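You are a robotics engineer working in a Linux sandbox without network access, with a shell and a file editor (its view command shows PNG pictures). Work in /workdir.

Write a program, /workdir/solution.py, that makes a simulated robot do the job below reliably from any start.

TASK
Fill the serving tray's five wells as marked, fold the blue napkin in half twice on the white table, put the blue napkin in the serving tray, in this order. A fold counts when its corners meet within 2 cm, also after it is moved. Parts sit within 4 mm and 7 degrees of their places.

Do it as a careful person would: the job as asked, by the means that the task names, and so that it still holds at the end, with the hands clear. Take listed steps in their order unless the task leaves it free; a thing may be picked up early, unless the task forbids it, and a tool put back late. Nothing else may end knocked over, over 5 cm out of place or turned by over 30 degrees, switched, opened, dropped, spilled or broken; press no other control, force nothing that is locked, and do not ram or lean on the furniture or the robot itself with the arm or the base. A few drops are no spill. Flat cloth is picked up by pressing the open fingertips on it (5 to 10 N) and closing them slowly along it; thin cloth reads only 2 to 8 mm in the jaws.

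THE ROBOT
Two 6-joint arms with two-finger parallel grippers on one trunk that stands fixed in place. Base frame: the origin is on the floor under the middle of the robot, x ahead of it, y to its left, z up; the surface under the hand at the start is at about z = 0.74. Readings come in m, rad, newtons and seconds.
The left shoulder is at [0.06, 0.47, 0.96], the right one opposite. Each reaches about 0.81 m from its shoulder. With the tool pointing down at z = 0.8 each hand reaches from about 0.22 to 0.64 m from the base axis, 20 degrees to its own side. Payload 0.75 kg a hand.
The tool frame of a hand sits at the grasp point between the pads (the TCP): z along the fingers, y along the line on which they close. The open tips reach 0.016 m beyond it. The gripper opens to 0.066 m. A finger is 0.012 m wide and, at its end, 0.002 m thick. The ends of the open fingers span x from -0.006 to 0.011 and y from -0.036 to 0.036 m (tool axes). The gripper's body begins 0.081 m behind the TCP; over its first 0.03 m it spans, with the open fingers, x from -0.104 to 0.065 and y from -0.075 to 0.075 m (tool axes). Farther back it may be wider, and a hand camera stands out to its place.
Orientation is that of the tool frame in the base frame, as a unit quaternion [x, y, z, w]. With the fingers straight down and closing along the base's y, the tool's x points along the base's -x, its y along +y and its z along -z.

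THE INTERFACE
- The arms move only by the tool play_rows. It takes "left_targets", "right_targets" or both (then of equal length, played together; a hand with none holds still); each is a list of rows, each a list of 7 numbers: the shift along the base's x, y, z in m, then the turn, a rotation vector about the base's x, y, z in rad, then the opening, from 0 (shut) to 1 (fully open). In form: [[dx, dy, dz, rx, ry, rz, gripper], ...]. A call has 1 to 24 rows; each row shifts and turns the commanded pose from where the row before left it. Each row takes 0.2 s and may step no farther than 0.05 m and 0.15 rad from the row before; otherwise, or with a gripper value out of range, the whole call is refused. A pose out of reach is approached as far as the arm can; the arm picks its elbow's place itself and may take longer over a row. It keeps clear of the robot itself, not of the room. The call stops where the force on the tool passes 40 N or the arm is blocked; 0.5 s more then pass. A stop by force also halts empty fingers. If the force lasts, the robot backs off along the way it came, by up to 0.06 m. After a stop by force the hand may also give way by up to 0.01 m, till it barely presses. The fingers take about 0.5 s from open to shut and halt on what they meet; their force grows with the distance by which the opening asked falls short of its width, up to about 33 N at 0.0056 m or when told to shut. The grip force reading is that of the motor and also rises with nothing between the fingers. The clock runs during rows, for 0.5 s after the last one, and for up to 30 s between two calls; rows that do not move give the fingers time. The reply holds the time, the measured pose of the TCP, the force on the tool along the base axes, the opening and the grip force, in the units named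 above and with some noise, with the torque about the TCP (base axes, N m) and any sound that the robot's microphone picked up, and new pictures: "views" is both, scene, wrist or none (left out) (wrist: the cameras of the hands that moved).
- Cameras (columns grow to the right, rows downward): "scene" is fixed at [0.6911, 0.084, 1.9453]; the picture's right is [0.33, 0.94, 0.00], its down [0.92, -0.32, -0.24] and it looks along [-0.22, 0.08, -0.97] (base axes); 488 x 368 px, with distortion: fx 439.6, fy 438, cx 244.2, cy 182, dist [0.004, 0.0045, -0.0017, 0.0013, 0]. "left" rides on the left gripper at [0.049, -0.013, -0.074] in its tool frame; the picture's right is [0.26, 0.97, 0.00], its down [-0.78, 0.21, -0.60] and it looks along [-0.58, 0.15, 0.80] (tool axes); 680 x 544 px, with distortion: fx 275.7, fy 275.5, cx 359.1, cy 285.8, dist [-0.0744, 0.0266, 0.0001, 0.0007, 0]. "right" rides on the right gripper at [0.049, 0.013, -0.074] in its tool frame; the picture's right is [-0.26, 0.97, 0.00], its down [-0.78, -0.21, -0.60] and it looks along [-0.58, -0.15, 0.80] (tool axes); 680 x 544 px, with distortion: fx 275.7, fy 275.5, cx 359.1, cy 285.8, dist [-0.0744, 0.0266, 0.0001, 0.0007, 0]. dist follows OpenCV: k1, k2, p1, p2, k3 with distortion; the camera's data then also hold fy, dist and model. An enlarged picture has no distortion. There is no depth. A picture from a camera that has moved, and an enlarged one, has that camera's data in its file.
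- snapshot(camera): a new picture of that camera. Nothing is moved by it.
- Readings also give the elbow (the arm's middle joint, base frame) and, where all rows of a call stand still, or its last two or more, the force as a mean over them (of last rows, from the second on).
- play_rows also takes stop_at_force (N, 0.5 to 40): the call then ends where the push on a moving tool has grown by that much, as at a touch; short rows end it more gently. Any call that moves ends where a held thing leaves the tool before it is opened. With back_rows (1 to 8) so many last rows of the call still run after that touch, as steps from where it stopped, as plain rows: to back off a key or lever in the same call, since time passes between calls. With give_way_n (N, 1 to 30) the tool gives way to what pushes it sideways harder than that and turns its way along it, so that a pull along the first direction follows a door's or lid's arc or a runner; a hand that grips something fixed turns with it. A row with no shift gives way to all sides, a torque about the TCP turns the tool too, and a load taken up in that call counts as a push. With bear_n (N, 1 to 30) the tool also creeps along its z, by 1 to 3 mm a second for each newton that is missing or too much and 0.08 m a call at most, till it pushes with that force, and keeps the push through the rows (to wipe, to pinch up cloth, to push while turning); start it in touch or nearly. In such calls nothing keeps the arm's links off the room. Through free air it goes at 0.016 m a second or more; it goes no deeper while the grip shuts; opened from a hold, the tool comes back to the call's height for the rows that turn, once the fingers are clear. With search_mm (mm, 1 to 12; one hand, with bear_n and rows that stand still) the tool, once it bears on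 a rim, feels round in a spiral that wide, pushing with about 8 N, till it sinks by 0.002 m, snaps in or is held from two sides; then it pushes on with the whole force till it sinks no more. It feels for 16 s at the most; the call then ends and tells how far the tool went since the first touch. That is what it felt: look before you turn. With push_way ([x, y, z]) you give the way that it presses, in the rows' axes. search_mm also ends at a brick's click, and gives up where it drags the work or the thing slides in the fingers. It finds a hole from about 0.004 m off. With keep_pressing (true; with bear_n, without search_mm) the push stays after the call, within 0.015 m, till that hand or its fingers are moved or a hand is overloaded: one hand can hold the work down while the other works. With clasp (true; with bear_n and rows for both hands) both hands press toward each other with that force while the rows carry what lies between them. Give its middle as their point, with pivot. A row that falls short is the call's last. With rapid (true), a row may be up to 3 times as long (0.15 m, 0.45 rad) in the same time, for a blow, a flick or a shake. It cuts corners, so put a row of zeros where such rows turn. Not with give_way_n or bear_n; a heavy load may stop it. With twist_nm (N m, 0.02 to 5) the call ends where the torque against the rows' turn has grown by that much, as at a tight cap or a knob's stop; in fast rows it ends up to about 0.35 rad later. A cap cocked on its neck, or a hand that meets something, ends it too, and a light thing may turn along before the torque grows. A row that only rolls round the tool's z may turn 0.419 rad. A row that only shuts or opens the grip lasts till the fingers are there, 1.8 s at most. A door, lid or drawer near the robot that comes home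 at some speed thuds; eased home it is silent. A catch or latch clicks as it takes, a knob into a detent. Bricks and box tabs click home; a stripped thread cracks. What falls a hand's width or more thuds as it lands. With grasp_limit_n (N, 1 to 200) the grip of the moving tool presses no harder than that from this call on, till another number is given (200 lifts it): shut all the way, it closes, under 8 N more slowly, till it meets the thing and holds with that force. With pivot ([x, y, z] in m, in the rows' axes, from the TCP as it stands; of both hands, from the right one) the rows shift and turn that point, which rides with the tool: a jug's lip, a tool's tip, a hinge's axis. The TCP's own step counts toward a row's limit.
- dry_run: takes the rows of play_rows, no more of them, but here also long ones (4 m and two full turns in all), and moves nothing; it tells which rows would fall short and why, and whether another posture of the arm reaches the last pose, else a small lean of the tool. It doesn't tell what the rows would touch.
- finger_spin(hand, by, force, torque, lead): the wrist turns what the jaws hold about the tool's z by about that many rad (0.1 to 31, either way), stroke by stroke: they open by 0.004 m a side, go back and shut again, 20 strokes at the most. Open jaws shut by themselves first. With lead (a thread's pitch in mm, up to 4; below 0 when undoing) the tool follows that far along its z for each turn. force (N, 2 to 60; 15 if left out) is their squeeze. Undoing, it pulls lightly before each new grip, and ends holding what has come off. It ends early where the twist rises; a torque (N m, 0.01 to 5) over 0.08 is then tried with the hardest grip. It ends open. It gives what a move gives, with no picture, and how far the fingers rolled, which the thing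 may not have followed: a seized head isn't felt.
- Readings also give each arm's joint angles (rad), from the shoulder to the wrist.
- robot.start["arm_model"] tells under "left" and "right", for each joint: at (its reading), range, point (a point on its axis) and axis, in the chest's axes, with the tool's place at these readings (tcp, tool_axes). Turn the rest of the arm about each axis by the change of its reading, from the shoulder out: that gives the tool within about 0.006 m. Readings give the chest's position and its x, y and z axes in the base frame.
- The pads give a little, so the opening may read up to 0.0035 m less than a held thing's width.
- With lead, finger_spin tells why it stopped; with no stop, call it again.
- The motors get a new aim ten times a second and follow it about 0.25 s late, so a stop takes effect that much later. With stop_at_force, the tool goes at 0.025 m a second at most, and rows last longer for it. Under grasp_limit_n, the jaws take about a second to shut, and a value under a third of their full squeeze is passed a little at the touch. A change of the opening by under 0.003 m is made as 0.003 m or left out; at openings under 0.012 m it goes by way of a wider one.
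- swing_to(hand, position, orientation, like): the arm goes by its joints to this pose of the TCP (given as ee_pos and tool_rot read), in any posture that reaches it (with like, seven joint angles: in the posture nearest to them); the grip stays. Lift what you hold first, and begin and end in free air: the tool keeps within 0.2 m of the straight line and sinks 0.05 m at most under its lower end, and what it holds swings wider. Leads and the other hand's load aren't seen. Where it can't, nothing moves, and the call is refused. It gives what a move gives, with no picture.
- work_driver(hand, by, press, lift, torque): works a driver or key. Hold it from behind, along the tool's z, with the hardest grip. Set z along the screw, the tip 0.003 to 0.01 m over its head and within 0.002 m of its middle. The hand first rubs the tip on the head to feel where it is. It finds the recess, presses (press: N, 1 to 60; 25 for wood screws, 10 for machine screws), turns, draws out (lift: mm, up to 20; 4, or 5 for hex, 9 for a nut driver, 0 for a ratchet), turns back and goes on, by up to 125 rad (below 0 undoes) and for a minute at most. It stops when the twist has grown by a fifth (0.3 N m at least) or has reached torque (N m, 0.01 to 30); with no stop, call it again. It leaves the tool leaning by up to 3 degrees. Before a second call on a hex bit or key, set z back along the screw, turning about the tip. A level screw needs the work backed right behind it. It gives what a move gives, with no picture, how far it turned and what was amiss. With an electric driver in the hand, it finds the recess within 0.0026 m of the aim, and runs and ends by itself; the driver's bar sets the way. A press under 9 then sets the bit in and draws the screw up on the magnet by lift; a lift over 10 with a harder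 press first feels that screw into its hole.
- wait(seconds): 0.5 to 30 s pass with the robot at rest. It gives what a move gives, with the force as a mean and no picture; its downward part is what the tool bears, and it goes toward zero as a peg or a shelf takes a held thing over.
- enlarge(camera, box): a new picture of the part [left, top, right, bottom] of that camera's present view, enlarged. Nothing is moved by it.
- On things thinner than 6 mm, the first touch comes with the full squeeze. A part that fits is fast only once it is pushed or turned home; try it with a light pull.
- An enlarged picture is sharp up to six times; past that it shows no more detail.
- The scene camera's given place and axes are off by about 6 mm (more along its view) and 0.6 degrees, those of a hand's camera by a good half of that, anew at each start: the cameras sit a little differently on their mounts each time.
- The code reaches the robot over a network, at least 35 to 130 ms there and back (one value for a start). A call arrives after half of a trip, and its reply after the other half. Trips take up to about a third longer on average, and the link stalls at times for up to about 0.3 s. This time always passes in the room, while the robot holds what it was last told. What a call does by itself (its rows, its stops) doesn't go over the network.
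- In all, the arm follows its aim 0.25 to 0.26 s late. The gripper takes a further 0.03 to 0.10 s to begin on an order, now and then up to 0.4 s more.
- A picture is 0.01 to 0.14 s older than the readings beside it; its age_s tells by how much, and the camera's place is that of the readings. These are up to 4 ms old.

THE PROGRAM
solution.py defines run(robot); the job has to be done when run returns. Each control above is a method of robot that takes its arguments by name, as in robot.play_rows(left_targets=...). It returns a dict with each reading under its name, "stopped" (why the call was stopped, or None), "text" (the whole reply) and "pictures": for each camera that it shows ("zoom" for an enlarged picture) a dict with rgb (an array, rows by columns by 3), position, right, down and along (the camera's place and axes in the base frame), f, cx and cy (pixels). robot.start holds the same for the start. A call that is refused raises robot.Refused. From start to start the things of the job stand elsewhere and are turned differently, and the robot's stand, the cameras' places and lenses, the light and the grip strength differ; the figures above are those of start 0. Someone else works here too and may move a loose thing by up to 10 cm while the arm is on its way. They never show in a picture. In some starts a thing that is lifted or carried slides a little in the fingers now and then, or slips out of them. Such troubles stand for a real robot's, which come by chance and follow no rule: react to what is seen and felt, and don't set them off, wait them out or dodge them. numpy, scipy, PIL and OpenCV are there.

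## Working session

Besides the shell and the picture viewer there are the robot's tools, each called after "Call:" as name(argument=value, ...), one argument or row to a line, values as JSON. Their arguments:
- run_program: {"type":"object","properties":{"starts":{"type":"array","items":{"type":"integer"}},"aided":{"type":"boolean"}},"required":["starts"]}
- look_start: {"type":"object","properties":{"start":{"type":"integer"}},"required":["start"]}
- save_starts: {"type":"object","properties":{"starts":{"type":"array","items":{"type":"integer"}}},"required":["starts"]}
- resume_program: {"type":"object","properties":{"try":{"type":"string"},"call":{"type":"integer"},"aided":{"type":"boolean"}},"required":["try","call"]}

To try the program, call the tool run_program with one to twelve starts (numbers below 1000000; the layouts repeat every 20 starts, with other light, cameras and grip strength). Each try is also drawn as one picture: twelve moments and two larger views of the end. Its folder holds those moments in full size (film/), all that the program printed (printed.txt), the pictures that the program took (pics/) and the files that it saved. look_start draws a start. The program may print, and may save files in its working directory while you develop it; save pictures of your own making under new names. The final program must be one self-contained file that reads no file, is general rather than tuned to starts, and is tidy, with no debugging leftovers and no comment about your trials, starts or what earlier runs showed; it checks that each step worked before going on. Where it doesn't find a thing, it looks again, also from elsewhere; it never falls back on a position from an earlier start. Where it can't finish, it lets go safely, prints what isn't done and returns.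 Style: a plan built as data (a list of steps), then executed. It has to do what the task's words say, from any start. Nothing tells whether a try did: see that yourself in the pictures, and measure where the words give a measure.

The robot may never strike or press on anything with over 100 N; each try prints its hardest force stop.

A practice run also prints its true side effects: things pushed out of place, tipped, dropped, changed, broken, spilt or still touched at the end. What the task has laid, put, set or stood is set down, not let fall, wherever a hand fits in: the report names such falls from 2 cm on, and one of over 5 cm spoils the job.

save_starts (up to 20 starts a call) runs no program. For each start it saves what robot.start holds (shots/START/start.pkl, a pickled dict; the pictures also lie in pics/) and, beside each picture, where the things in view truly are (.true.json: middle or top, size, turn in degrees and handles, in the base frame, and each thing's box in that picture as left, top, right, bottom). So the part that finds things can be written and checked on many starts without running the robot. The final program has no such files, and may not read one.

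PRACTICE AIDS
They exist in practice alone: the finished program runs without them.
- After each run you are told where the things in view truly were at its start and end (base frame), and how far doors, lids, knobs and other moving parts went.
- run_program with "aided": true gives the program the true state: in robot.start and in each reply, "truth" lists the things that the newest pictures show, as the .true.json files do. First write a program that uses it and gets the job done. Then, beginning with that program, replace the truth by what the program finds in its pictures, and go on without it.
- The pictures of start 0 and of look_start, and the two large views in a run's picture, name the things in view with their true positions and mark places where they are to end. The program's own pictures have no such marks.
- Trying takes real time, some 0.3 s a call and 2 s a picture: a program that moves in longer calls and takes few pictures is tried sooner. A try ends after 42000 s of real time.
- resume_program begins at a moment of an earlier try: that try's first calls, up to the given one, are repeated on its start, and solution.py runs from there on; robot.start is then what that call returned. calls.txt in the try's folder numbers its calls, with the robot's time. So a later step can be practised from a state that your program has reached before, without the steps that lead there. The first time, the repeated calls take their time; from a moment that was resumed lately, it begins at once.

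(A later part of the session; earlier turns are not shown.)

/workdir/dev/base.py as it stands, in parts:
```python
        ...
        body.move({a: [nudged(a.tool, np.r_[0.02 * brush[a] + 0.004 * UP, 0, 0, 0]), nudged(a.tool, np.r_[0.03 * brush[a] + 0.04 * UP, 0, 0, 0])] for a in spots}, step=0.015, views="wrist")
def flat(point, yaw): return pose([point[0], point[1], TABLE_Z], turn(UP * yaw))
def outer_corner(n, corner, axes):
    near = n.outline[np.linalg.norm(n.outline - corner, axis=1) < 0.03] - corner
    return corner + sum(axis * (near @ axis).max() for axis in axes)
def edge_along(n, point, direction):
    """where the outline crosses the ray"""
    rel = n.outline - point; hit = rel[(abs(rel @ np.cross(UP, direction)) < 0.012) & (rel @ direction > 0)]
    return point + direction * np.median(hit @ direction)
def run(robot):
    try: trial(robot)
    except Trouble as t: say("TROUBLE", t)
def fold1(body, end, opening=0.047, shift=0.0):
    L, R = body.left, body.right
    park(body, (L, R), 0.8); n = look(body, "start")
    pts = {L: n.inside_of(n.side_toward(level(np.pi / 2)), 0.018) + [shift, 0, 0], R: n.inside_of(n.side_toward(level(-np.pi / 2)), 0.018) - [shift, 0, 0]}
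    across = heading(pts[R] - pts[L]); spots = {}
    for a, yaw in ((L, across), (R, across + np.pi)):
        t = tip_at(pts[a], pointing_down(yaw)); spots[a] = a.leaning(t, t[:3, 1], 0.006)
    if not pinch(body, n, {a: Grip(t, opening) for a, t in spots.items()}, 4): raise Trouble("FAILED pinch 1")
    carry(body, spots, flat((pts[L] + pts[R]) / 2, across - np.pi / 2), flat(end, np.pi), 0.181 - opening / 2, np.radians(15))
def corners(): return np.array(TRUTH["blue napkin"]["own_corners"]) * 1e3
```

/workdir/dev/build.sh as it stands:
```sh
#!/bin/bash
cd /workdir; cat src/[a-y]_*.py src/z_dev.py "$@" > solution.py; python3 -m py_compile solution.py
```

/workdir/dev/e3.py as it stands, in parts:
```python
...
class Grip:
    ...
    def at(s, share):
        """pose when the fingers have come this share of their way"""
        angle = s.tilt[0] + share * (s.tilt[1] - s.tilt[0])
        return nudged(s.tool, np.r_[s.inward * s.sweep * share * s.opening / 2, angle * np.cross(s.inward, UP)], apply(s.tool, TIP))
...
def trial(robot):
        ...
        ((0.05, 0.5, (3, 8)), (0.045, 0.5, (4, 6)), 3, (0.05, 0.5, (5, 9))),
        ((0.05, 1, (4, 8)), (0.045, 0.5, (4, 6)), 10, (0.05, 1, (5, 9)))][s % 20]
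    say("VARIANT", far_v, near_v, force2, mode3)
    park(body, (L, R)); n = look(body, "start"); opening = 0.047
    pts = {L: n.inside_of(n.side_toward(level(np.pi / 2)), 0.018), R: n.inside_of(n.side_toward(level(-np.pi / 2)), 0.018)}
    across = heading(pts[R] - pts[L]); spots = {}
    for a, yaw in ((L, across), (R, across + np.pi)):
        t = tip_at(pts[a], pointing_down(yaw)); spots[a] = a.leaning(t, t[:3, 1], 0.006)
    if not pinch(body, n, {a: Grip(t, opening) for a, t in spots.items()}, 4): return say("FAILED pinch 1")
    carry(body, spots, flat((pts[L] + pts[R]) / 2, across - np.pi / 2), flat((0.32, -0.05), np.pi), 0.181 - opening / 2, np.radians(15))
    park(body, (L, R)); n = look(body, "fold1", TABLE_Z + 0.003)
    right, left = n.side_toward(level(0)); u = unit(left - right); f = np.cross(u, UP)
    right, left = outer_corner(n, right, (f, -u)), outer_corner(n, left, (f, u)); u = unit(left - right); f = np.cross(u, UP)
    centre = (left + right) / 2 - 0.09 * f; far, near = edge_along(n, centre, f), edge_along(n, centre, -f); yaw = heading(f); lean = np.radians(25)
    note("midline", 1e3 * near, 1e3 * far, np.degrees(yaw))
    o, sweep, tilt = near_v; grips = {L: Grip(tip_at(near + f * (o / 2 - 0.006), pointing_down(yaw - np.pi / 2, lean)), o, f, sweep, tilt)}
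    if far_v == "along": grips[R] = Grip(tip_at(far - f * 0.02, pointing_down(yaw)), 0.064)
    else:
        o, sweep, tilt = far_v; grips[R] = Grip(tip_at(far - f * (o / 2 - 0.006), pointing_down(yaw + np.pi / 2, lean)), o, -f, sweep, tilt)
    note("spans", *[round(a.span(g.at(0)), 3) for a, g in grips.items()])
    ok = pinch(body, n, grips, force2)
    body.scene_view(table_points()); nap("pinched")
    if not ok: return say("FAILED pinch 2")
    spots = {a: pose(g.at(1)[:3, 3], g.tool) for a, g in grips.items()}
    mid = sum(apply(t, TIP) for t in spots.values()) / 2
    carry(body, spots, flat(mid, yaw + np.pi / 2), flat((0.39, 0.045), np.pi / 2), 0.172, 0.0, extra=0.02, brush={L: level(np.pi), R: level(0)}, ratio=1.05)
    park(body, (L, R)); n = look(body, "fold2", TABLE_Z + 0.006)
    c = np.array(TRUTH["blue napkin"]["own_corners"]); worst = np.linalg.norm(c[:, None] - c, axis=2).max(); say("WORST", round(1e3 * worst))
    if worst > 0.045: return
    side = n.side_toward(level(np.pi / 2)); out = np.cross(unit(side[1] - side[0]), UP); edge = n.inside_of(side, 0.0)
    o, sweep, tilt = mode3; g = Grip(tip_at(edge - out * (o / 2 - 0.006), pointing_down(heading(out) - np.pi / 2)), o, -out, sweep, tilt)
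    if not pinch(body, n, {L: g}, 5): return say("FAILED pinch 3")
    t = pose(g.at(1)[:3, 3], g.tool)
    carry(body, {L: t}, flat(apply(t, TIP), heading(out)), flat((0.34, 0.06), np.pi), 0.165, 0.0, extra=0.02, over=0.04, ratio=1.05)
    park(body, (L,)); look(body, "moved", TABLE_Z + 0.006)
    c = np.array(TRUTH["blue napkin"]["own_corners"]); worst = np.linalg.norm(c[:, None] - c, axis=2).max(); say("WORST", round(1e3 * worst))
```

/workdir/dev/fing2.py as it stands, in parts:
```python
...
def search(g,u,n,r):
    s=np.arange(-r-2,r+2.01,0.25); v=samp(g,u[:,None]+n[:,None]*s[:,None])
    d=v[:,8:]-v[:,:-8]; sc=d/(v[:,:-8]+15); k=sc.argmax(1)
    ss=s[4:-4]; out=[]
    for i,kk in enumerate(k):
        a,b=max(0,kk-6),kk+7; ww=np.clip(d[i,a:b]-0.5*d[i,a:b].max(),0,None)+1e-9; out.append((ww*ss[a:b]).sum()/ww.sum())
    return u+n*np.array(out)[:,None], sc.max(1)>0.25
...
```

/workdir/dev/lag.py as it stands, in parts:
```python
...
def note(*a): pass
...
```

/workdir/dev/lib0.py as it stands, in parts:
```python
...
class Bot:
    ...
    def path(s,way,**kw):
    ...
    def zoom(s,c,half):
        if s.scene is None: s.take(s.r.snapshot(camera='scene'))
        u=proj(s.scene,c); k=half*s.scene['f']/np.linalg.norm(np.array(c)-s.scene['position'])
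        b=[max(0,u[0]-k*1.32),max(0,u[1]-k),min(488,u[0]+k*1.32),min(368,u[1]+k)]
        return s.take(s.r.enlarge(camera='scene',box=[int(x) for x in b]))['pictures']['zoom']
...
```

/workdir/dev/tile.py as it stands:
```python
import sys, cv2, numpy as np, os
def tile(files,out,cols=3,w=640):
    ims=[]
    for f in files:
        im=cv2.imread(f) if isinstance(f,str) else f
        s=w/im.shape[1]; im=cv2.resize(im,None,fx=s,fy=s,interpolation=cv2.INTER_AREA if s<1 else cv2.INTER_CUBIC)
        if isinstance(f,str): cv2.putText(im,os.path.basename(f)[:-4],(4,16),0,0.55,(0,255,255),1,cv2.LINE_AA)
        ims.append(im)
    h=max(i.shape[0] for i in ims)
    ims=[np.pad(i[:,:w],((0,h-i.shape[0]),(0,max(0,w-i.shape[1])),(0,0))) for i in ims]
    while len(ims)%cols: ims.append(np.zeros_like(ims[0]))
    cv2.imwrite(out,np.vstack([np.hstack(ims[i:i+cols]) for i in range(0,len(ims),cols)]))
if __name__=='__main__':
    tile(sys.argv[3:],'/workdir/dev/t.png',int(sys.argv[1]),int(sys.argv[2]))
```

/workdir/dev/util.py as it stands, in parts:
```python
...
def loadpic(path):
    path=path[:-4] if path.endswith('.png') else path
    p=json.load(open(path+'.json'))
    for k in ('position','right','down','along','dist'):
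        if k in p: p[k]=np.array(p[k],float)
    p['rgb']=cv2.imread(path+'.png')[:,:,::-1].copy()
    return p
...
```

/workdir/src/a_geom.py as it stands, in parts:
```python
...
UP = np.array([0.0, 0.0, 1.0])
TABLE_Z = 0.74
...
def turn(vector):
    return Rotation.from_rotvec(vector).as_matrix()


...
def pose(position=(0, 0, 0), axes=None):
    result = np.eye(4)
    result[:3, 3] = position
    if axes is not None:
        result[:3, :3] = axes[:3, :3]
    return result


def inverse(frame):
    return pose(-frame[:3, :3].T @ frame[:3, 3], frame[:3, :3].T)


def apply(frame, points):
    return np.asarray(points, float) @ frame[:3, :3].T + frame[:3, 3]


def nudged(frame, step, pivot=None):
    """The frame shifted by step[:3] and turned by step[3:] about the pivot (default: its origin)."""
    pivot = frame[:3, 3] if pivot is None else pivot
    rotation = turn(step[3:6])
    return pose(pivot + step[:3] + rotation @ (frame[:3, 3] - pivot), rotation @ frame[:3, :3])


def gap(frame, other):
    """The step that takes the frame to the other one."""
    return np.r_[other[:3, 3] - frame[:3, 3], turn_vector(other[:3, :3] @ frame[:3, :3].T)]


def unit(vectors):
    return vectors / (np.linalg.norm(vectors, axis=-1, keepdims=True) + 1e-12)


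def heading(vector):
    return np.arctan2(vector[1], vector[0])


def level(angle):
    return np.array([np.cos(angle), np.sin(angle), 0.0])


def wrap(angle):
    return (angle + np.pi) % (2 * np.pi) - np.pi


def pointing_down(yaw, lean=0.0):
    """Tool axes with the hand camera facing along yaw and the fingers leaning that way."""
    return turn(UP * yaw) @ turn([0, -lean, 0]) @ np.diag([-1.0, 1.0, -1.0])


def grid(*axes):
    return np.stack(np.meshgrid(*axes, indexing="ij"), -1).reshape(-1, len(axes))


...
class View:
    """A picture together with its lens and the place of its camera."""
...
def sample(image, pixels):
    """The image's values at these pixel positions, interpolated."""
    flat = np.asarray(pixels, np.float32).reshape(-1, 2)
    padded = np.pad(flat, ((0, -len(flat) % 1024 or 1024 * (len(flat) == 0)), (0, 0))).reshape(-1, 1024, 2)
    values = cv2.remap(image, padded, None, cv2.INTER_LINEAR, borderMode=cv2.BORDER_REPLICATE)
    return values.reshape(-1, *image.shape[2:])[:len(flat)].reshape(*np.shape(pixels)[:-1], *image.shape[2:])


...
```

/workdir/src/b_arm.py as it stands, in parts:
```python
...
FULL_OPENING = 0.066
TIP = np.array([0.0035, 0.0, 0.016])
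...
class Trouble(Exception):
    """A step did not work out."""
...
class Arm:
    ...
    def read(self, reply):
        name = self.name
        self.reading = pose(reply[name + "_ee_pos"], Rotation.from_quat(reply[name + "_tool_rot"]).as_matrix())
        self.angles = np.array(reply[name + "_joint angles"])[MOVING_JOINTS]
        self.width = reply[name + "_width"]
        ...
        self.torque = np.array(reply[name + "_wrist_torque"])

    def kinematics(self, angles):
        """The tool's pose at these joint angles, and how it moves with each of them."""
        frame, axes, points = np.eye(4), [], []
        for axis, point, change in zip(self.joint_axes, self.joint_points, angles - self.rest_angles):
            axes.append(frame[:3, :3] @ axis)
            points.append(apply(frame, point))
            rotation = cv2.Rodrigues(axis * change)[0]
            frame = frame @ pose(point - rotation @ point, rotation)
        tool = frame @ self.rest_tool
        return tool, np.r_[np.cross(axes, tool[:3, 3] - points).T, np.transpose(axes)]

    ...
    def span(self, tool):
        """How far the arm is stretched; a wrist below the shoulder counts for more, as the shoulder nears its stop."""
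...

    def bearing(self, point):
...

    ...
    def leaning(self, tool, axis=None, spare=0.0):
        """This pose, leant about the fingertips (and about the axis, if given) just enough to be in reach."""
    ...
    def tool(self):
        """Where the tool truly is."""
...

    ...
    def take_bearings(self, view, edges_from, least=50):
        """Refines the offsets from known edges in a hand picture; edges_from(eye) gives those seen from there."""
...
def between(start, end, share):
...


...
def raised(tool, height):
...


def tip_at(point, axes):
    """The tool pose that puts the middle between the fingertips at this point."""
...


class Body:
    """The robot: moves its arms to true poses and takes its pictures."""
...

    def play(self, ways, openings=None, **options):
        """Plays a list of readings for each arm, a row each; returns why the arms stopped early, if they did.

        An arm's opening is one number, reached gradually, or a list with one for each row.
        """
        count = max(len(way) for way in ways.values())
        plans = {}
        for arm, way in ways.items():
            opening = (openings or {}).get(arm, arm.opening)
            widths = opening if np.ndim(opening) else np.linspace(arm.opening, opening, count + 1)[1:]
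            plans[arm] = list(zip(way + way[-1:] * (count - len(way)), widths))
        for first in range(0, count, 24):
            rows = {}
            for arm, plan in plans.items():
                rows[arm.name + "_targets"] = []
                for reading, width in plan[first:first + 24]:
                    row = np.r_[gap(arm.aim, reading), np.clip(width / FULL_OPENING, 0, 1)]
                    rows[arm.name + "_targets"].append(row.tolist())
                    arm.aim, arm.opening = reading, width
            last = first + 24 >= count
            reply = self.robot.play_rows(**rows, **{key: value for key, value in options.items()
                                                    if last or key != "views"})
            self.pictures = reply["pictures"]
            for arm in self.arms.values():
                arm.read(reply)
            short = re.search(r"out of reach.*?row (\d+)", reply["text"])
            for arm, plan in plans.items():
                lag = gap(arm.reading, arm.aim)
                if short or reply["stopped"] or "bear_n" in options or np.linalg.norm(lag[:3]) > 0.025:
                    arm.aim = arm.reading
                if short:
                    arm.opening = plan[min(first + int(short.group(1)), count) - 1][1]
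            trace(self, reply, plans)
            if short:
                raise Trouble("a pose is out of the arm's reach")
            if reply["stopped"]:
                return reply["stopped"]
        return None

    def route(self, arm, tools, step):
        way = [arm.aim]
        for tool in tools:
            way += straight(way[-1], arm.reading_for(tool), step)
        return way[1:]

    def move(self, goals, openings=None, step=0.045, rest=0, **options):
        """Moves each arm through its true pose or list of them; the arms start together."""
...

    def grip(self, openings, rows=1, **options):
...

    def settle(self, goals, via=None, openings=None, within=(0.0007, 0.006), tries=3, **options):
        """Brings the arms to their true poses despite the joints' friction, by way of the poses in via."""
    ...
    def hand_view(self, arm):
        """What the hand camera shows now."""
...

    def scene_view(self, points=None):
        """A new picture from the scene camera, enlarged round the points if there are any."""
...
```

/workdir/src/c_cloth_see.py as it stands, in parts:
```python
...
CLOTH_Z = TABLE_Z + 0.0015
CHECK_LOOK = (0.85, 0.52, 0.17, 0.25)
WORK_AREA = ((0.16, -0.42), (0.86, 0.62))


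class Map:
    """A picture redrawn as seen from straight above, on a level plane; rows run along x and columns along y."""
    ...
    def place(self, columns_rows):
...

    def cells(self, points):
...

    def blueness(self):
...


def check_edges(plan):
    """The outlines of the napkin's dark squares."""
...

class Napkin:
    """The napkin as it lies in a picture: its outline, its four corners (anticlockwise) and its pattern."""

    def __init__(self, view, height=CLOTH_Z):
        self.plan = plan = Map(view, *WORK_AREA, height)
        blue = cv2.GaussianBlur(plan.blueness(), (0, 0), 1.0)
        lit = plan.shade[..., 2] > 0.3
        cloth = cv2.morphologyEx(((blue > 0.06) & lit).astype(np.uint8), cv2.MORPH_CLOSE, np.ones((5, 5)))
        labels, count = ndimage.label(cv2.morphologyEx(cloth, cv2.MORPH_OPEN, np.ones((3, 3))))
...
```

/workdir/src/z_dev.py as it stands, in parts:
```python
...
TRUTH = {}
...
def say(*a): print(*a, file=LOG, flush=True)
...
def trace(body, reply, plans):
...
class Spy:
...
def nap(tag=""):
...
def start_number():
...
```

View /workdir/dev/t.png

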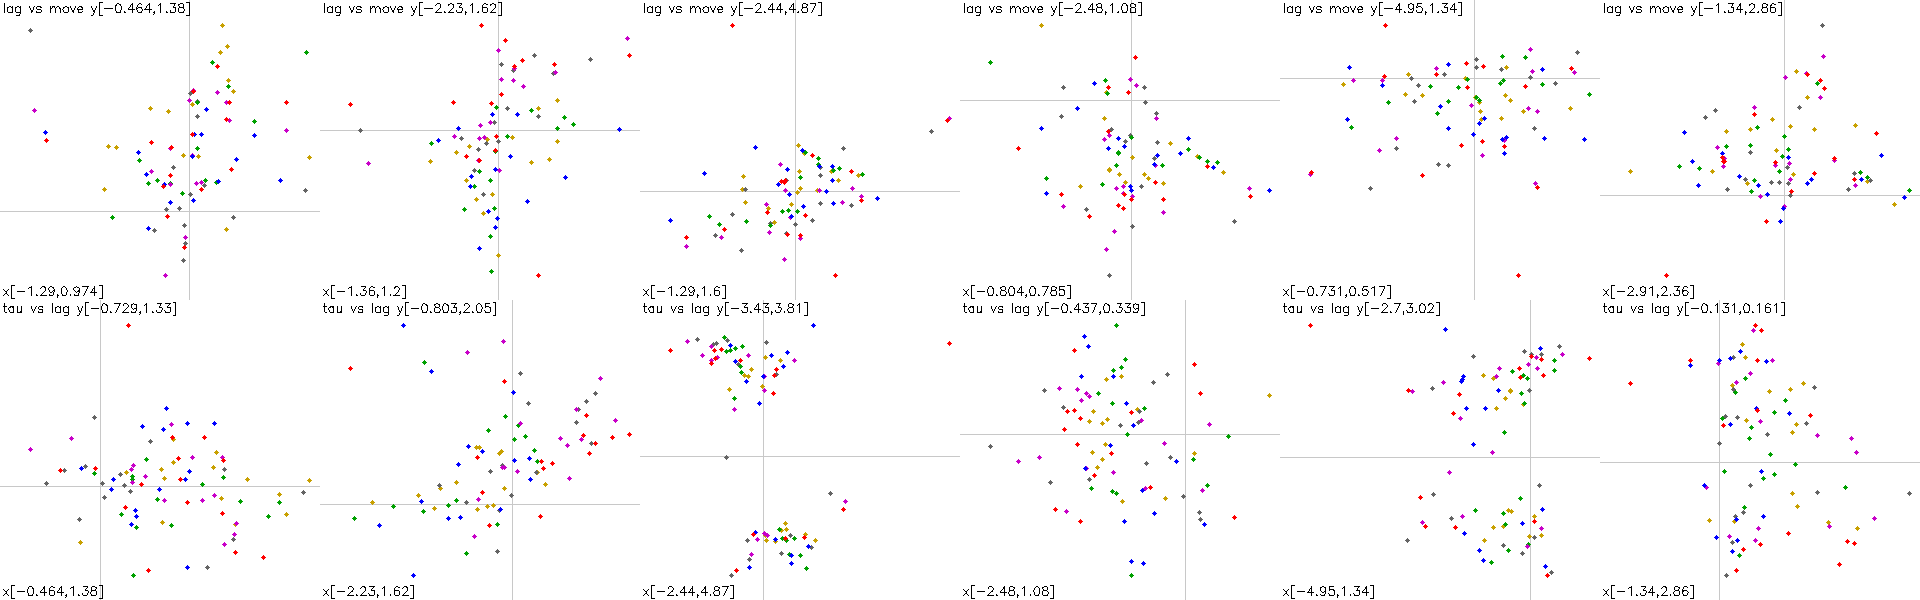

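```bash
cd /workdir; cp src/c_cloth_see.py dev/old_cloth_see.py; python3 - <<'E'
s=open('src/c_cloth_see.py').read()
s=s[:s.index('class Napkin:')]
s=s.replace('''CHECK_LOOK = (0.85, 0.52, 0.17, 0.25)
''','''CHECK_LOOK = (0.85, 0.52, 0.17, 0.25)
CHECK_PITCH, STRIPE, CHECKS = 0.0603, 0.0133, 6
HALF_SIDE = CHECKS * CHECK_PITCH / 2
''')
s+='''def flat(point, yaw):
    """A frame on the table."""
    return pose([point[0], point[1], TABLE_Z], turn(UP * yaw))


def rigid_fit(points, places):
    """The level shift and turn that take the points closest to the places."""
    a, b = points - points.mean(0), places - places.mean(0)
    rotation = turn(UP * np.arctan2(np.cross(a, b)[:, 2].sum(), (a * b)[:, :2].sum()))
    return pose(places.mean(0) - rotation @ points.mean(0), rotation)


class Cloth:
    """What a picture shows of the napkin: its outline, the middles of its whole dark squares, and their edges."""

    def __init__(self, view, height=CLOTH_Z, area=WORK_AREA):
        self.plan = plan = Map(view, *area, height)
        self.blue = blue = cv2.GaussianBlur(plan.blueness(), (0, 0), 1.0) * (plan.shade[..., 2] > 0.3)
        cloth = cv2.morphologyEx((blue > 0.045).astype(np.uint8), cv2.MORPH_CLOSE, np.ones((5, 5)))
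        labels, count = ndimage.label(cv2.morphologyEx(cloth, cv2.MORPH_OPEN, np.ones((3, 3))))
        darks = ndimage.sum(blue > 0.27, labels, np.arange(count + 1))
        if darks[1:].max(initial=0) * plan.cell ** 2 < 0.003:
            raise Trouble("the napkin is not in sight")
        mask = ndimage.binary_fill_holes(labels == 1 + darks[1:].argmax())
        self.outline = plan.place(cv2.findContours(mask.astype(np.uint8), cv2.RETR_EXTERNAL, cv2.CHAIN_APPROX_NONE)[0][0])
        self.share = mask.sum() * plan.cell ** 2 / (2 * HALF_SIDE) ** 2
        self.edges = check_edges(plan)
        red = cv2.GaussianBlur(plan.shade[..., 0], (0, 0), 0.8)
        dark = mask & (red < (np.median(red[mask & (blue > 0.27)]) + np.median(red[mask & (blue < 0.2)])) / 2)
        dark = cv2.morphologyEx(dark.astype(np.uint8), cv2.MORPH_OPEN, np.ones((7, 7)))
        _, _, stats, middles = cv2.connectedComponentsWithStats(dark)
        sizes = stats[:, cv2.CC_STAT_AREA] * (plan.cell / (CHECK_PITCH - STRIPE)) ** 2
        self.squares = plan.place(middles[(sizes > 0.8) & (sizes < 1.25)])

    def box(self):
        """The frame of the smallest rectangle round the outline, turned by 45 degrees at most, and its sides."""
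        corners = cv2.boxPoints(cv2.minAreaRect(self.outline[:, :2].astype(np.float32)))
        frame = flat(corners.mean(0), wrap(4 * heading(corners[1] - corners[0])) / 4)
        return frame, np.ptp(apply(inverse(frame), self.outline), axis=0)[:2]

    def blueness_at(self, points):
        return sample(self.blue, self.plan.cells(points))


class Weave:
    """The napkin's own shape, taken while it lies open: where its threads run, in a frame at its middle."""

    def __init__(self, cloth):
        frame, _ = cloth.box()
        if len(cloth.squares) < 30:
            raise Trouble("the napkin is not seen lying open")
        local = apply(inverse(frame), cloth.squares)[:, :2]
        index = np.round((local - (local.min(0) + local.max(0)) / 2) / CHECK_PITCH - 0.5) + 0.5
        self.threads = np.c_[index * CHECK_PITCH, np.zeros(len(index))]
        for axis, way in enumerate(np.eye(3)[:2]):
            beyond = [cloth.squares[index[:, axis] * side > 2] + side * CHECK_PITCH / 2 * frame[:3, axis] for side in (-1, 1)]
            low, high = (np.median(cloth.blueness_at(points)) for points in beyond)
            self.threads += np.sign(low - high) * STRIPE / 2 * way
        self.frame = rigid_fit(self.threads, cloth.squares)
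        self.squares = apply(inverse(self.frame), cloth.squares)
        nearness = self.nearness(self.threads)
        self.weights = np.linalg.solve(nearness + 0.01 * np.eye(len(nearness)), self.squares - self.threads)

    def nearness(self, threads):
        distances = np.linalg.norm(np.reshape(threads, (-1, 1, 3)) - self.threads, axis=2)
        return np.exp(-0.5 * (distances / 0.08) ** 2)

    def at(self, along, across):
        """Where the point that far from the middle, counted along the threads, lies in the napkin's frame."""
        threads = np.stack(np.broadcast_arrays(along, across, 0.0), -1)
        return threads + (self.nearness(threads) @ self.weights).reshape(threads.shape)

    def top_layer(self, cloth, guess, uppermost):
        """The napkin's frame as it lies for the part that is uppermost (a test on thread places), from a guess."""
        own = self.squares[uppermost(self.threads)]
        for reach in (0.029, 0.015, 0.006):
            distances = np.linalg.norm(apply(guess, own)[:, None] - cloth.squares, axis=2)
            matched = distances.min(1, initial=1) < reach
            if matched.sum() < max(2, len(own) / 2):
                raise Trouble("the napkin's top layer does not lie flat")
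            guess = rigid_fit(own[matched], cloth.squares[distances.argmin(1)[matched]])
        return guess
'''
open('src/c_cloth_see.py','w').write(s)
E
cat > dev/t5.py <<'E'
import sys,glob,re,ast; sys.path.insert(0,'/workdir/dev')
for f in ('a_geom','b_arm','c_cloth_see'): exec(open(f'/workdir/src/{f}.py').read())
from util import loadpic
from tile import tile
np.set_printoptions(precision=1,suppress=True,linewidth=200)
ims=[]
for d in sorted(glob.glob('/workdir/runs/013_start*'))+['/workdir/runs/012_start6','/workdir/runs/012_start9']:
    fs=sorted(glob.glob(d+'/pics/*zoom.png'))
    c=Cloth(View(loadpic(fs[0])))
    try: w=Weave(c)
    except Trouble as t: print(d,t,len(c.squares)); continue
    H=HALF_SIDE; K=w.at([-H,-H,H,H],[H,-H,-H,H])
    print(d[-8:],len(c.squares),round(c.share,3),'corners',(1e3*K[:,:2]).ravel(),'mids',1e3*w.at(0,[0.163,-0.163])[:,0],'col',1e3*w.at([0.02,0.14,-0.02,-0.14],0)[:,1],'edge',1e3*w.at([H,-H],0)[:,0],'pitch',1e3*np.polyfit(w.threads[:,0],w.squares[:,0],1)[0]*CHECK_PITCH)
    im=c.plan.rgb[...,::-1].astype(np.uint8).copy(); t=np.linspace(-H,H,30)
    def draw(im,pl,P,col): cv2.polylines(im,[(pl.cells(P)*16).astype(np.int32)],False,col,1,cv2.LINE_AA,4)
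    for k in (-H,0,H): draw(im,c.plan,apply(w.frame,w.at(k,t)),(0,0,255)); draw(im,c.plan,apply(w.frame,w.at(t,k)),(0,0,255))
    draw(im,c.plan,c.outline,(0,255,0)); ims.append(im[:600,50:700][::-1,::-1])
    if len(fs)>1:
        c=Cloth(View(loadpic(fs[1])),TABLE_Z+0.0035); fr,sides=c.box()
        try: T=w.top_layer(c,fr@pose([-0.095,0,0]),lambda t:t[:,0]>0.05)
        except Trouble as e: print(e); continue
        im=c.plan.rgb[...,::-1].astype(np.uint8).copy()
        for k in (-H,0,H): draw(im,c.plan,apply(T,w.at(t[15:],k)),(0,0,255))
        draw(im,c.plan,apply(T,w.at(H,t)),(0,0,255)); draw(im,c.plan,c.outline,(0,255,0)); ims.append(im[:600,50:700][::-1,::-1])
        o=apply(inverse(T),c.outline); print('    ',len(c.squares),round(c.share,3),1e3*sides,'extent',1e3*o.min(0),1e3*o.max(0))
tile([np.ascontiguousarray(i) for i in ims[:4]+ims[-4:]],'/workdir/dev/t.png',4,480)
E
python3 dev/t5.py
```

```text
3_start0 36 1.006 corners [-189.9  186.3 -183.9 -180.   179.9 -180.2  177.1  185.5] mids [-7.6 -0.8] col [-3.9  2.8 -0.9  2. ] edge [ 184.5 -178. ] pitch 60.249079224743774
     18 0.512 [193. 375.] extent [  -8.2 -181.5    0. ] [188.1 195.2   0. ]
3_start1 36 1.001 corners [-190.3  186.6 -183.3 -179.5  180.  -180.   176.7  184.8] mids [-7.4 -0.6] col [-4.   2.6 -0.9  2.3] edge [ 184.3 -177.8] pitch 60.154871576841835
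     18 0.511 [191. 374.] extent [  -4.7 -184.2    0. ] [188.7 192.    0. ]
_start10 36 1.006 corners [-190.8  186.9 -184.6 -180.2  180.4 -180.3  177.6  185.6] mids [-7.5 -0.9] col [-3.9  2.8 -0.9  2.1] edge [ 184.9 -178.4] pitch 60.411867370767965
     18 0.521 [193.6 377.4] extent [  -7.  -186.6    0. ] [188.8 192.8   0. ]
_start11 36 0.966 corners [-188.6  183.8 -181.1 -176.4  177.5 -177.2  174.6  182.2] mids [-7.7 -0.3] col [-4.1  2.1 -1.1  2.1] edge [ 181.4 -175.3] pitch 59.19554971000401
     18 0.495 [189.6 371.6] extent [  -6.6 -184.7    0. ] [185.5 189.4   0. ]
_start13 36 0.988 corners [-189.7  185.8 -182.6 -178.4  178.5 -178.7  176.4  184.3] mids [-7.5 -0.5] col [-4.1  2.3 -1.1  2. ] edge [ 183.3 -176.8] pitch 59.821918299227335
3_start2 36 1.009 corners [-190.6  186.9 -184.6 -179.7  180.4 -180.5  177.4  185.7] mids [-7.7 -0.7] col [-3.8  2.6 -0.8  2.2] edge [ 184.6 -178.2] pitch 60.3523788260958
     18 0.518 [194. 378.] extent [  -6.7 -186.     0. ] [189.6 194.3   0. ]
3_start3 36 0.992 corners [-189.2  185.7 -183.6 -179.3  178.7 -179.5  176.5  184.5] mids [-7.5 -0.8] col [-3.9  2.7 -0.9  1.9] edge [ 183.2 -177. ] pitch 59.855576728366074
     18 0.509 [191. 375.] extent [  -7.9 -184.5    0. ] [186.5 193.7   0. ]
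3_start4 36 1.0 corners [-190.4  186.6 -183.4 -178.1  179.8 -180.3  176.9  185.4] mids [-7.8 -0.6] col [-4.1  2.4 -1.   2.1] edge [ 184.4 -177.8] pitch 60.170349755003436
3_start5 36 1.002 corners [-190.4  186.7 -183.7 -179.4  179.9 -180.   177.2  185.3] mids [-7.5 -0.7] col [-4.1  2.5 -1.   2.1] edge [ 184.3 -177.6] pitch 60.16114647626901
     18 0.518 [195.2 374.8] extent [  -8.3 -183.4    0. ] [189. 193.   0.]
3_start7 35 0.974 corners [-190.1  186.1 -183.8 -179.5  179.4 -177.7  176.9  184.5] mids [-7.5 -0.6] col [-3.9  2.8 -1.   2. ] edge [ 184.1 -178.1] pitch 60.133281471772555
     18 0.514 [195.5 373.5] extent [  -8.3 -181.8    0. ] [188.4 192.8   0. ]
3_start8 36 0.993 corners [-189.6  185.7 -183.4 -179.1  178.9 -179.2  176.3  184.7] mids [-7.1 -0.7] col [-3.9  2.8 -0.9  2. ] edge [ 183.3 -177. ] pitch 59.86990173679593
     18 0.51 [191.5 376.3] extent [  -6.7 -182.5    0. ] [187.6 196.2   0. ]
3_start9 36 0.99 corners [-189.7  185.7 -182.9 -178.6  179.  -179.1  176.4  184.3] mids [-7.6 -0.5] col [-4.   2.4 -1.   2.1] edge [ 183.4 -177. ] pitch 59.81542170354702
     18 0.501 [189.2 373.2] extent [  -5.  -184.5    0. ] [186.9 191.2   0. ]
2_start6 35 0.978 corners [-190.2  186.8 -184.2 -180.6  179.8 -179.7  175.6  179.6] mids [-7.7 -0.7] col [-3.6  3.5 -0.7  2.1] edge [ 183.5 -178. ] pitch 60.24732698973211
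     18 0.509 [191.1 379.1] extent [  -4.8 -188.1    0. ] [187.7 192.4   0. ]
2_start9 36 0.991 corners [-189.6  185.7 -182.9 -178.6  179.  -179.1  176.5  184.3] mids [-7.5 -0.5] col [-4.   2.4 -1.   2.1] edge [ 183.5 -177. ] pitch 59.81413546561838
     18 0.503 [190.1 374.9] extent [  -4.9 -183.     0. ] [187.  193.5   0. ]
```

View /workdir/dev/t.png

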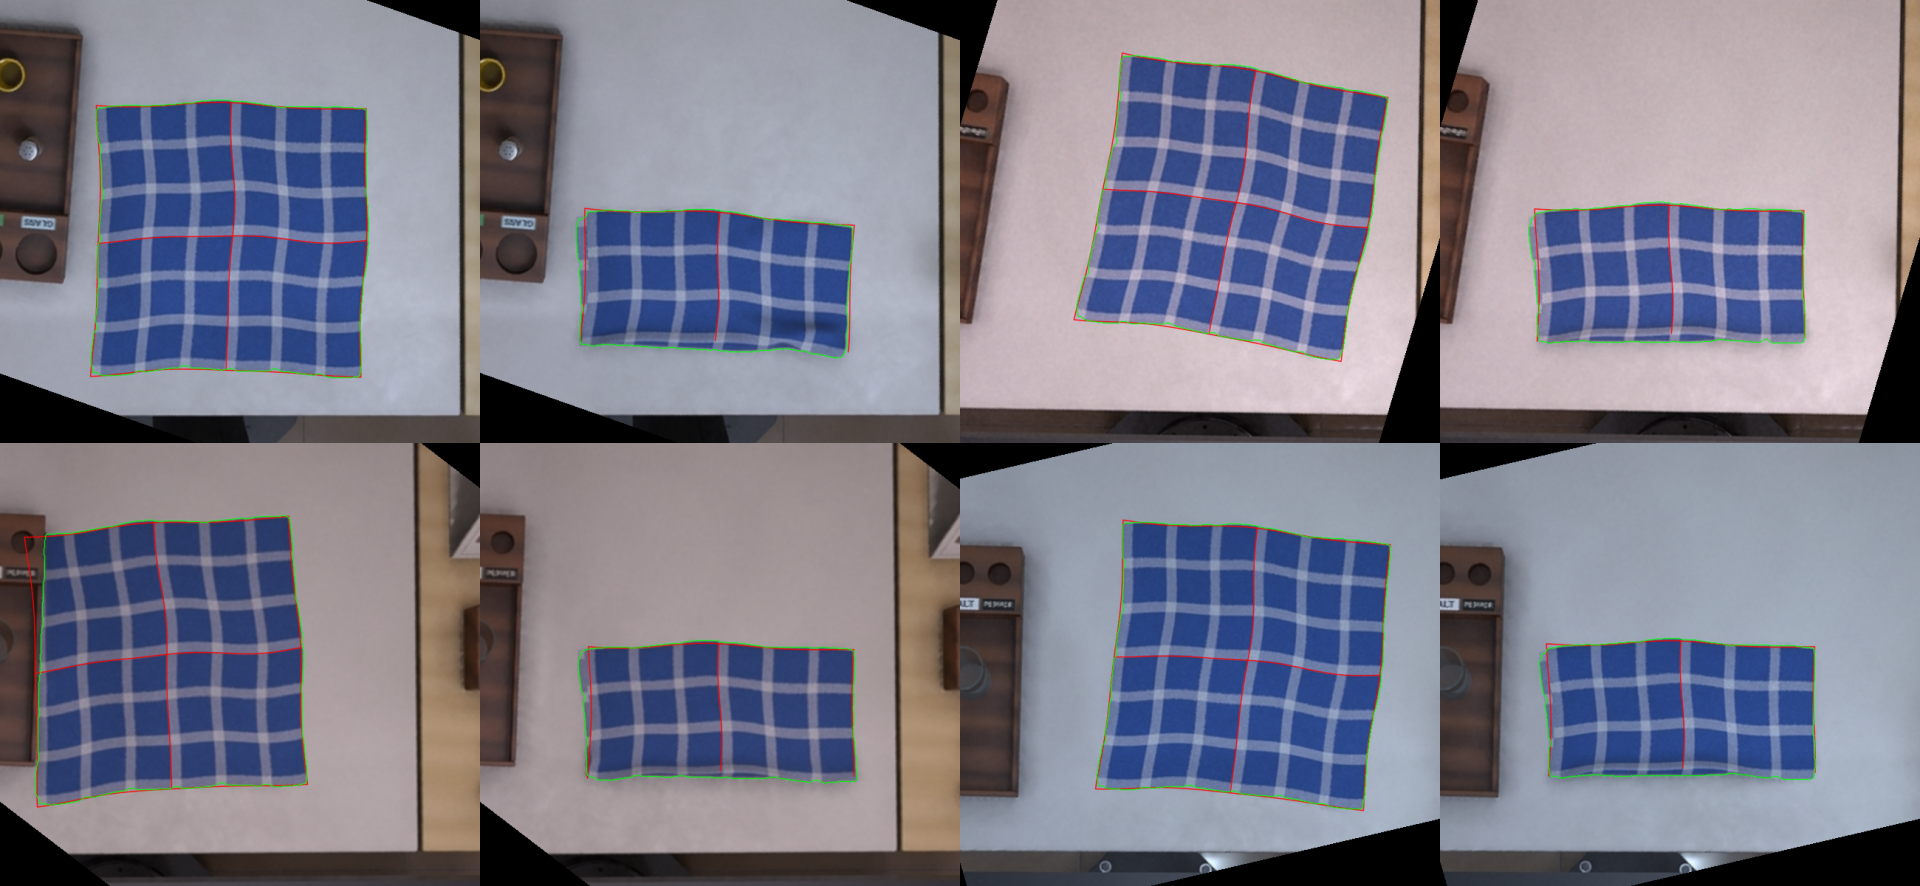

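```bash
cd /workdir; python3 - <<'E'
s=open('src/b_arm.py').read()
a=s.index('    def play(self, ways'); b=s.index('    def route(self')
s=s[:a]+'''    def play(self, ways, openings=None, **options):
        """Plays a list of readings for each arm, a row each; returns why the arms stopped early, if they did.

        An arm's opening is one number, reached gradually, or a list with one for each row. Where an arm falls a
        little short of a row, the remaining rows are played all the same.
        """
        count = max(len(way) for way in ways.values())
        plans = {}
        for arm, way in ways.items():
            opening = (openings or {}).get(arm, arm.opening)
            widths = opening if np.ndim(opening) else np.linspace(arm.opening, opening, count + 1)[1:]
            plans[arm] = list(zip(way + way[-1:] * (count - len(way)), widths))
        done = 0
        while done < count:
            last = min(done + 24, count)
            rows = {arm.name + "_targets": arm.rows(plan[done:last]) for arm, plan in plans.items()}
            reply = self.robot.play_rows(**rows, **{key: value for key, value in options.items()
                                                    if last == count or key != "views"})
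            short = re.search(r"out of reach.*?row (\\d+)", reply["text"])
            done = done + int(short.group(1)) if short else last
            self.pictures = reply["pictures"]
            for arm in self.arms.values():
                arm.read(reply)
            trace(self, reply, plans)
            for arm, plan in plans.items():
                arm.aim, arm.opening = plan[done - 1]
                lag = np.linalg.norm(gap(arm.reading, arm.aim)[:3])
                if short and lag > 0.04:
                    arm.aim = arm.reading
                    raise Trouble("a pose is out of the arm's reach")
                if reply["stopped"] or lag > 0.025 or "bear_n" in options or f"{arm.name} hand out of" in reply["text"]:
                    arm.aim = arm.reading
            if reply["stopped"]:
                return reply["stopped"]
        return None

'''+s[b:]
a=s.index('    def kinematics(self')
s=s[:a]+'''    def rows(self, plan):
        """The rows of play_rows for a list of readings with their openings; too long a step is made up later."""
        rows, aim = [], self.aim
        for reading, width in plan:
            step = gap(aim, reading)
            step /= max(1.0, np.linalg.norm(step[:3]) / 0.0495, np.linalg.norm(step[3:]) / 0.148)
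            rows.append([*step.tolist(), float(np.clip(width / FULL_OPENING, 0, 1))])
            aim = nudged(aim, step)
        return rows

'''+s[a:]
open('src/b_arm.py','w').write(s)
E
grep -h "out of reach" runs/012*/log.txt | sed 's/.*| r/r/' | cut -c1-260
cat > dev/base.py <<'E'


PARK = {"left": pose([0.24, 0.56, 1.0], pointing_down(0.0)), "right": pose([0.24, -0.50, 1.0], pointing_down(0.0))}
DOWN = [0, 0, -1]
def table_points(low=(0.24, -0.34), high=(0.72, 0.24)):
    return grid([low[0], high[0]], [low[1], high[1]], [TABLE_Z])
def park(body, arms, yaw=0.0):
    body.move({a: [a.leaning(raised(a.tool @ pose([0, 0, -0.03]), max(0, 0.90 - a.tool[2, 3])), spare=0.015), pose(PARK[a.name][:3, 3], pointing_down(yaw * (1 if a.name == "right" else -1)))] for a in arms}, step=0.049)
def look(body, tag, height=CLOTH_Z, points=None):
    c = Cloth(body.scene_view(table_points() if points is None else points), height); nap(tag)
    f, sides = c.box(); note("seen", 1e3 * f[:2, 3], np.degrees(heading(f[:3, 0])).round(1), 1e3 * sides, round(c.share, 3), len(c.squares)); return c
class Grip:
    def __init__(s, tool, opening, inward=None, sweep=0.0, tilt=(0, 0), hover=0.012):
        s.tool, s.opening, s.inward, s.sweep, s.tilt, s.hover = tool, opening, np.zeros(3) if inward is None else inward, sweep, np.radians(tilt), hover
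    def at(s, share):
        """pose when the fingers have come this share of their way"""
        angle = s.tilt[0] + share * (s.tilt[1] - s.tilt[0])
        return nudged(s.tool, np.r_[s.inward * s.sweep * share * s.opening / 2, angle * np.cross(s.inward, UP)], apply(s.tool, TIP))
def pinch(body, cloth, grips, force, tilt=0.9, via=None, lift=0.04, rows=11):
    body.move({a: (via or {}).get(a, []) + [a.leaning(raised(g.at(0), 0.08), g.tool[:3, 1], 0.004)] for a, g in grips.items()}, {a: g.opening for a, g in grips.items()}, rest=1, views="wrist")
    for a in grips: a.take_bearings(body.hand_view(a), lambda eye: cloth.edges)
    goals = {}
    for a, g in grips.items():
        t = g.at(0); out = level(a.bearing(t[:3, 3]))
        goals[a] = nudged(t, np.r_[UP * g.hover - (0.0015 + 0.00045 * force) * out, np.radians(tilt) * np.cross(UP, out)], apply(t, TIP))
    body.settle(goals, within=(0.0015, 0.006), tries=3)
    body.grip({a: g.opening for a, g in grips.items()}, rows=10, bear_n=force, push_way=DOWN, views="wrist")
    for a, g in grips.items():
        t = g.at(0); e = gap(t, a.tool); note("pressed", a.name, 1e3 * e[:3], np.degrees(e[3:]))
    ways, widths = {}, {}
    for a, g in grips.items():
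        widths[a] = list(np.linspace(g.opening, 0.013, rows + 1)[1:]) + [0.0] * 4
        ways[a] = [raised(nudged(a.aim, gap(g.at(0), g.at(1 - w / g.opening))), 6e-4 * ((i + 1) % 2)) for i, w in enumerate(widths[a])]
    body.play(ways, widths, bear_n=force, push_way=DOWN, views="wrist")
    for a, g in grips.items():
        e = gap(g.at(1), a.tool); note("closed", a.name, 1e3 * e[:3], np.degrees(e[3:]), "WIDTH", round(a.width * 1e3, 1))
    nap("closed")
    body.move({a: raised(a.tool, lift) for a in grips}, step=0.02, rest=1, views="wrist")
    for a in grips: a.aim = a.reading
    return all(a.width > 0.0012 for a in grips)
def carry(body, spots, origin, end, length, roll, extra=0.03, over=0.0, ratio=1.18, release=0.014, taut=0.0, hook=None):
    rel = {a: inverse(origin) @ t for a, t in spots.items()}
    rel = {a: pose(t[:3, 3] + [0, np.sign(t[1, 3]) * taut / 2, 0], t) for a, t in rel.items()}
    def at(frame): return {a: a.leaning(frame @ rel[a], spare=0.012) for a in spots}
    def go(frames, step, **k):
        poses = [at(f) for f in frames]; body.move({a: [p[a] for p in poses] for a in spots}, step=step, **k)
    def back(d, h, r=0.0): return end @ pose([-d, 0, h], turn([0, r, 0]))
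    run = ratio * length + extra; high = length + 0.02 + over
    top = raised(pose(origin[:3, 3] + [-0.02, 0, 0], origin), high); start = back(run, high, roll / 2)
    go([between(origin, top, 0.5), top] + [between(top, start, k / 4) for k in range(1, 5)], 0.025, rest=2, views="both"); nap("hanging")
    if hook: hook()
    down = [back(run, length + 0.02, roll / 2)] * (over > 0)
    go(down + [back((run + extra) / 2, length / 2 + 0.017, roll * 0.75), back(extra, 0.014, roll), back(0, 0.004, roll)], 0.018, rest=1)
    for a in spots: a.aim = a.reading
    go([back(0, 0.012, roll)], 0.02, rest=1, views="both"); nap("laid")
    for a in spots: a.aim = a.reading
    body.grip({a: release for a in spots})
    go([back(-0.022, 0.018, roll / 2), back(-0.03, 0.05), back(-0.02, 0.1)], 0.015, views="wrist")
def run(robot):
    try: trial(robot)
    except Trouble as t: say("TROUBLE", t)
def corners(): return np.array(TRUTH["blue napkin"]["own_corners"]) * 1e3
def worst(tag):
    if not TRUTH: return 0
    c = corners(); w = np.linalg.norm(c[:, None] - c, axis=2).max(); say("WORST", tag, round(w), (c - c.mean(0)).round().astype(int)[:, :2].tolist()); return w
def fold1(body, end, opening=0.047, taut=0.0):
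    L, R = body.left, body.right
    park(body, (L, R), 0.8); c = look(body, "start"); w = Weave(c)
    pts = {a: apply(w.frame, w.at(0.0, side * (HALF_SIDE - 0.018))) for a, side in ((L, 1), (R, -1))}
    across = heading(pts[R] - pts[L]); spots = {}
    for a, yaw in ((L, across), (R, across + np.pi)):
        t = tip_at(pts[a], pointing_down(yaw)); spots[a] = a.leaning(t, t[:3, 1], 0.012)
    if not pinch(body, c, {a: Grip(t, opening) for a, t in spots.items()}, 4): raise Trouble("FAILED pinch 1")
    carry(body, spots, flat((pts[L] + pts[R]) / 2, across - np.pi / 2), flat(end, np.pi), 0.181 - opening / 2, np.radians(15), taut=taut)
    return w
def mirrored(w, points):
    a, b = w.at(0.0, [HALF_SIDE - 0.018, 0.018 - HALF_SIDE]); normal = np.cross(unit(a - b), UP)
    return points - 2 * ((points - a) @ normal)[..., None] * normal
def fold2(body, w, end, opening, force, rows=(0.018, 0.14), taut=0.0, roll=20, bias=0.5):
    L, R = body.left, body.right
    park(body, (L, R), 0.0); c = look(body, "fold1", TABLE_Z + 0.0035, table_points((0.24, -0.3), (0.56, 0.18)))
    top = w.top_layer(c, c.box()[0] @ pose([-0.095, 0, 0]), lambda t: t[:, 0] > 0.05); rows = np.array(rows)
    near, far = apply(top, (1 - bias) * w.at(rows, 0.0) + bias * mirrored(w, w.at(-rows, 0.0))); yaw = heading(far - near)
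    spots = {L: tip_at(near, pointing_down(yaw, np.radians(22))), R: tip_at(far, pointing_down(yaw))}
    note("midline", 1e3 * near, 1e3 * far, np.degrees(yaw), "spans", *[round(a.span(t), 3) for a, t in spots.items()])
    via = {L: [pose([0.30, 0.12, 0.92], spots[L])], R: [pose([0.45, -0.25, 0.92], spots[R])]}
    if not pinch(body, c, {a: Grip(t, opening, hover=0.016) for a, t in spots.items()}, force, via=via): raise Trouble("FAILED pinch 2")
    carry(body, spots, flat((near + far) / 2, yaw - np.pi / 2), flat(end, np.pi), 0.181 - opening / 2, np.radians(roll), release=0.02, taut=taut, over=0.01)
E
cat > dev/e5.py <<'E'
def trial(robot):
    s = start_number(); body = Body(Spy(robot)); L, R = body.left, body.right
    opening, force, rows = [(0.062, 4, (0.018, 0.14)), (0.062, 7, (0.018, 0.14)), (0.062, 5, (0.028, 0.15)), (0.047, 5, (0.018, 0.14))][s % 4]
    mode = s % 3; taut = 0.004 * (s % 12 < 6)
    say("VARIANT", opening, force, rows, mode, taut)
    w = fold1(body, (0.32, -0.063), opening=0.047 if s % 2 else 0.062, taut=taut)
    fold2(body, w, (0.36, 0.0), opening, force, rows, taut=taut)
    park(body, (L, R), 0.8); c = look(body, "fold2", TABLE_Z + 0.007, table_points((0.28, -0.16), (0.6, 0.16)))
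    if worst("fold2") > 45: return
    frame, sides = c.box()
    out = frame[:3, :3] @ unit(np.array([[-1.0, 0, 0], [-1, 1, 0], [0, 1, 0]][mode]))
    middle = pose(frame[:3, 3] + UP * 0.003)[:3, 3]; rel = c.outline - middle
    edge = middle + out * (rel[abs(rel @ np.cross(UP, out)) < 0.008] @ out).max()
    yaw = heading(out) + np.pi / 2 * (1 if mode < 2 else -1)
    t = tip_at(edge - out * 0.019, pointing_down(yaw)); t = L.leaning(t, t[:3, 1], 0.025)
    g = Grip(t, 0.05, -out, 0.5, (7, 7), hover=0.022)
    body.move({R: tip_at(np.array([0.44, -0.24, 0.87]), pointing_down(np.radians(80), np.radians(35)))})
    if not pinch(body, c, {L: g}, 5): return say("FAILED pinch 3")
    t = pose(g.at(1)[:3, 3], g.tool)
    def hook(): body.hand_view(R); body.scene_view(table_points((0.4, -0.1), (0.66, 0.2)))
    carry(body, {L: t}, flat(apply(t, TIP), heading(out)), flat((0.31, 0.06), np.pi), (0.165, 0.225, 0.165)[mode], np.radians(15), extra=0.02, over=(0.05, 0.0, 0.05)[mode], ratio=1.05, release=0.02, hook=hook)
    park(body, (L,)); look(body, "moved", TABLE_Z + 0.007, table_points((0.24, -0.12), (0.62, 0.24))); worst("moved")
E
dev/build.sh dev/base.py dev/e5.py && echo ok
```

```text
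r [456.   43.6 773.4] F[-12.  -12.7   3.4] T[ 6. -6.  6.] w13.7 right hand out of reach, approached as far as the arm can: row 2 (row 2: joint 2 at its end (1 is at the shoulder); short by 0.009 m and 0.0 rad) 
r [505.   24.5 778.5] F[-12.2 -13.3   3.1] T[ 8. -8.  5.] w13.8 right hand out of reach, approached as far as the arm can: row 3 (row 3: joint 2 at its end (1 is at the shoulder); short by 0.015 m and 0.017 rad) 
r [459.9  35.6 790.9] F[-12.7 -13.7   1.9] T[11. -2.  5.] w2.4 right hand out of reach, approached as far as the arm can: row 16 (row 16: joint 2 at its end (1 is at the shoulder); short by 0.011 m and 0.0 rad) 
r [469.3  41.2 794. ] F[-6.6 -6.3 -1.4] T[ 9. -5.  8.] w14.0 right hand out of reach, approached as far as the arm can: row 5 (row 5: joint 2 at its end (1 is at the shoulder); short by 0.007 m and 0.0 rad) 
r [469.2 -46.5 785.9] F[-11.6 -10.    1.8] T[  0.  -5. -10.] w63.9 right hand out of reach, approached as far as the arm can: row 2 (row 2: joint 2 at its end (1 is at the shoulder); short by 0.005 m and 0.017 rad) 
ok
```

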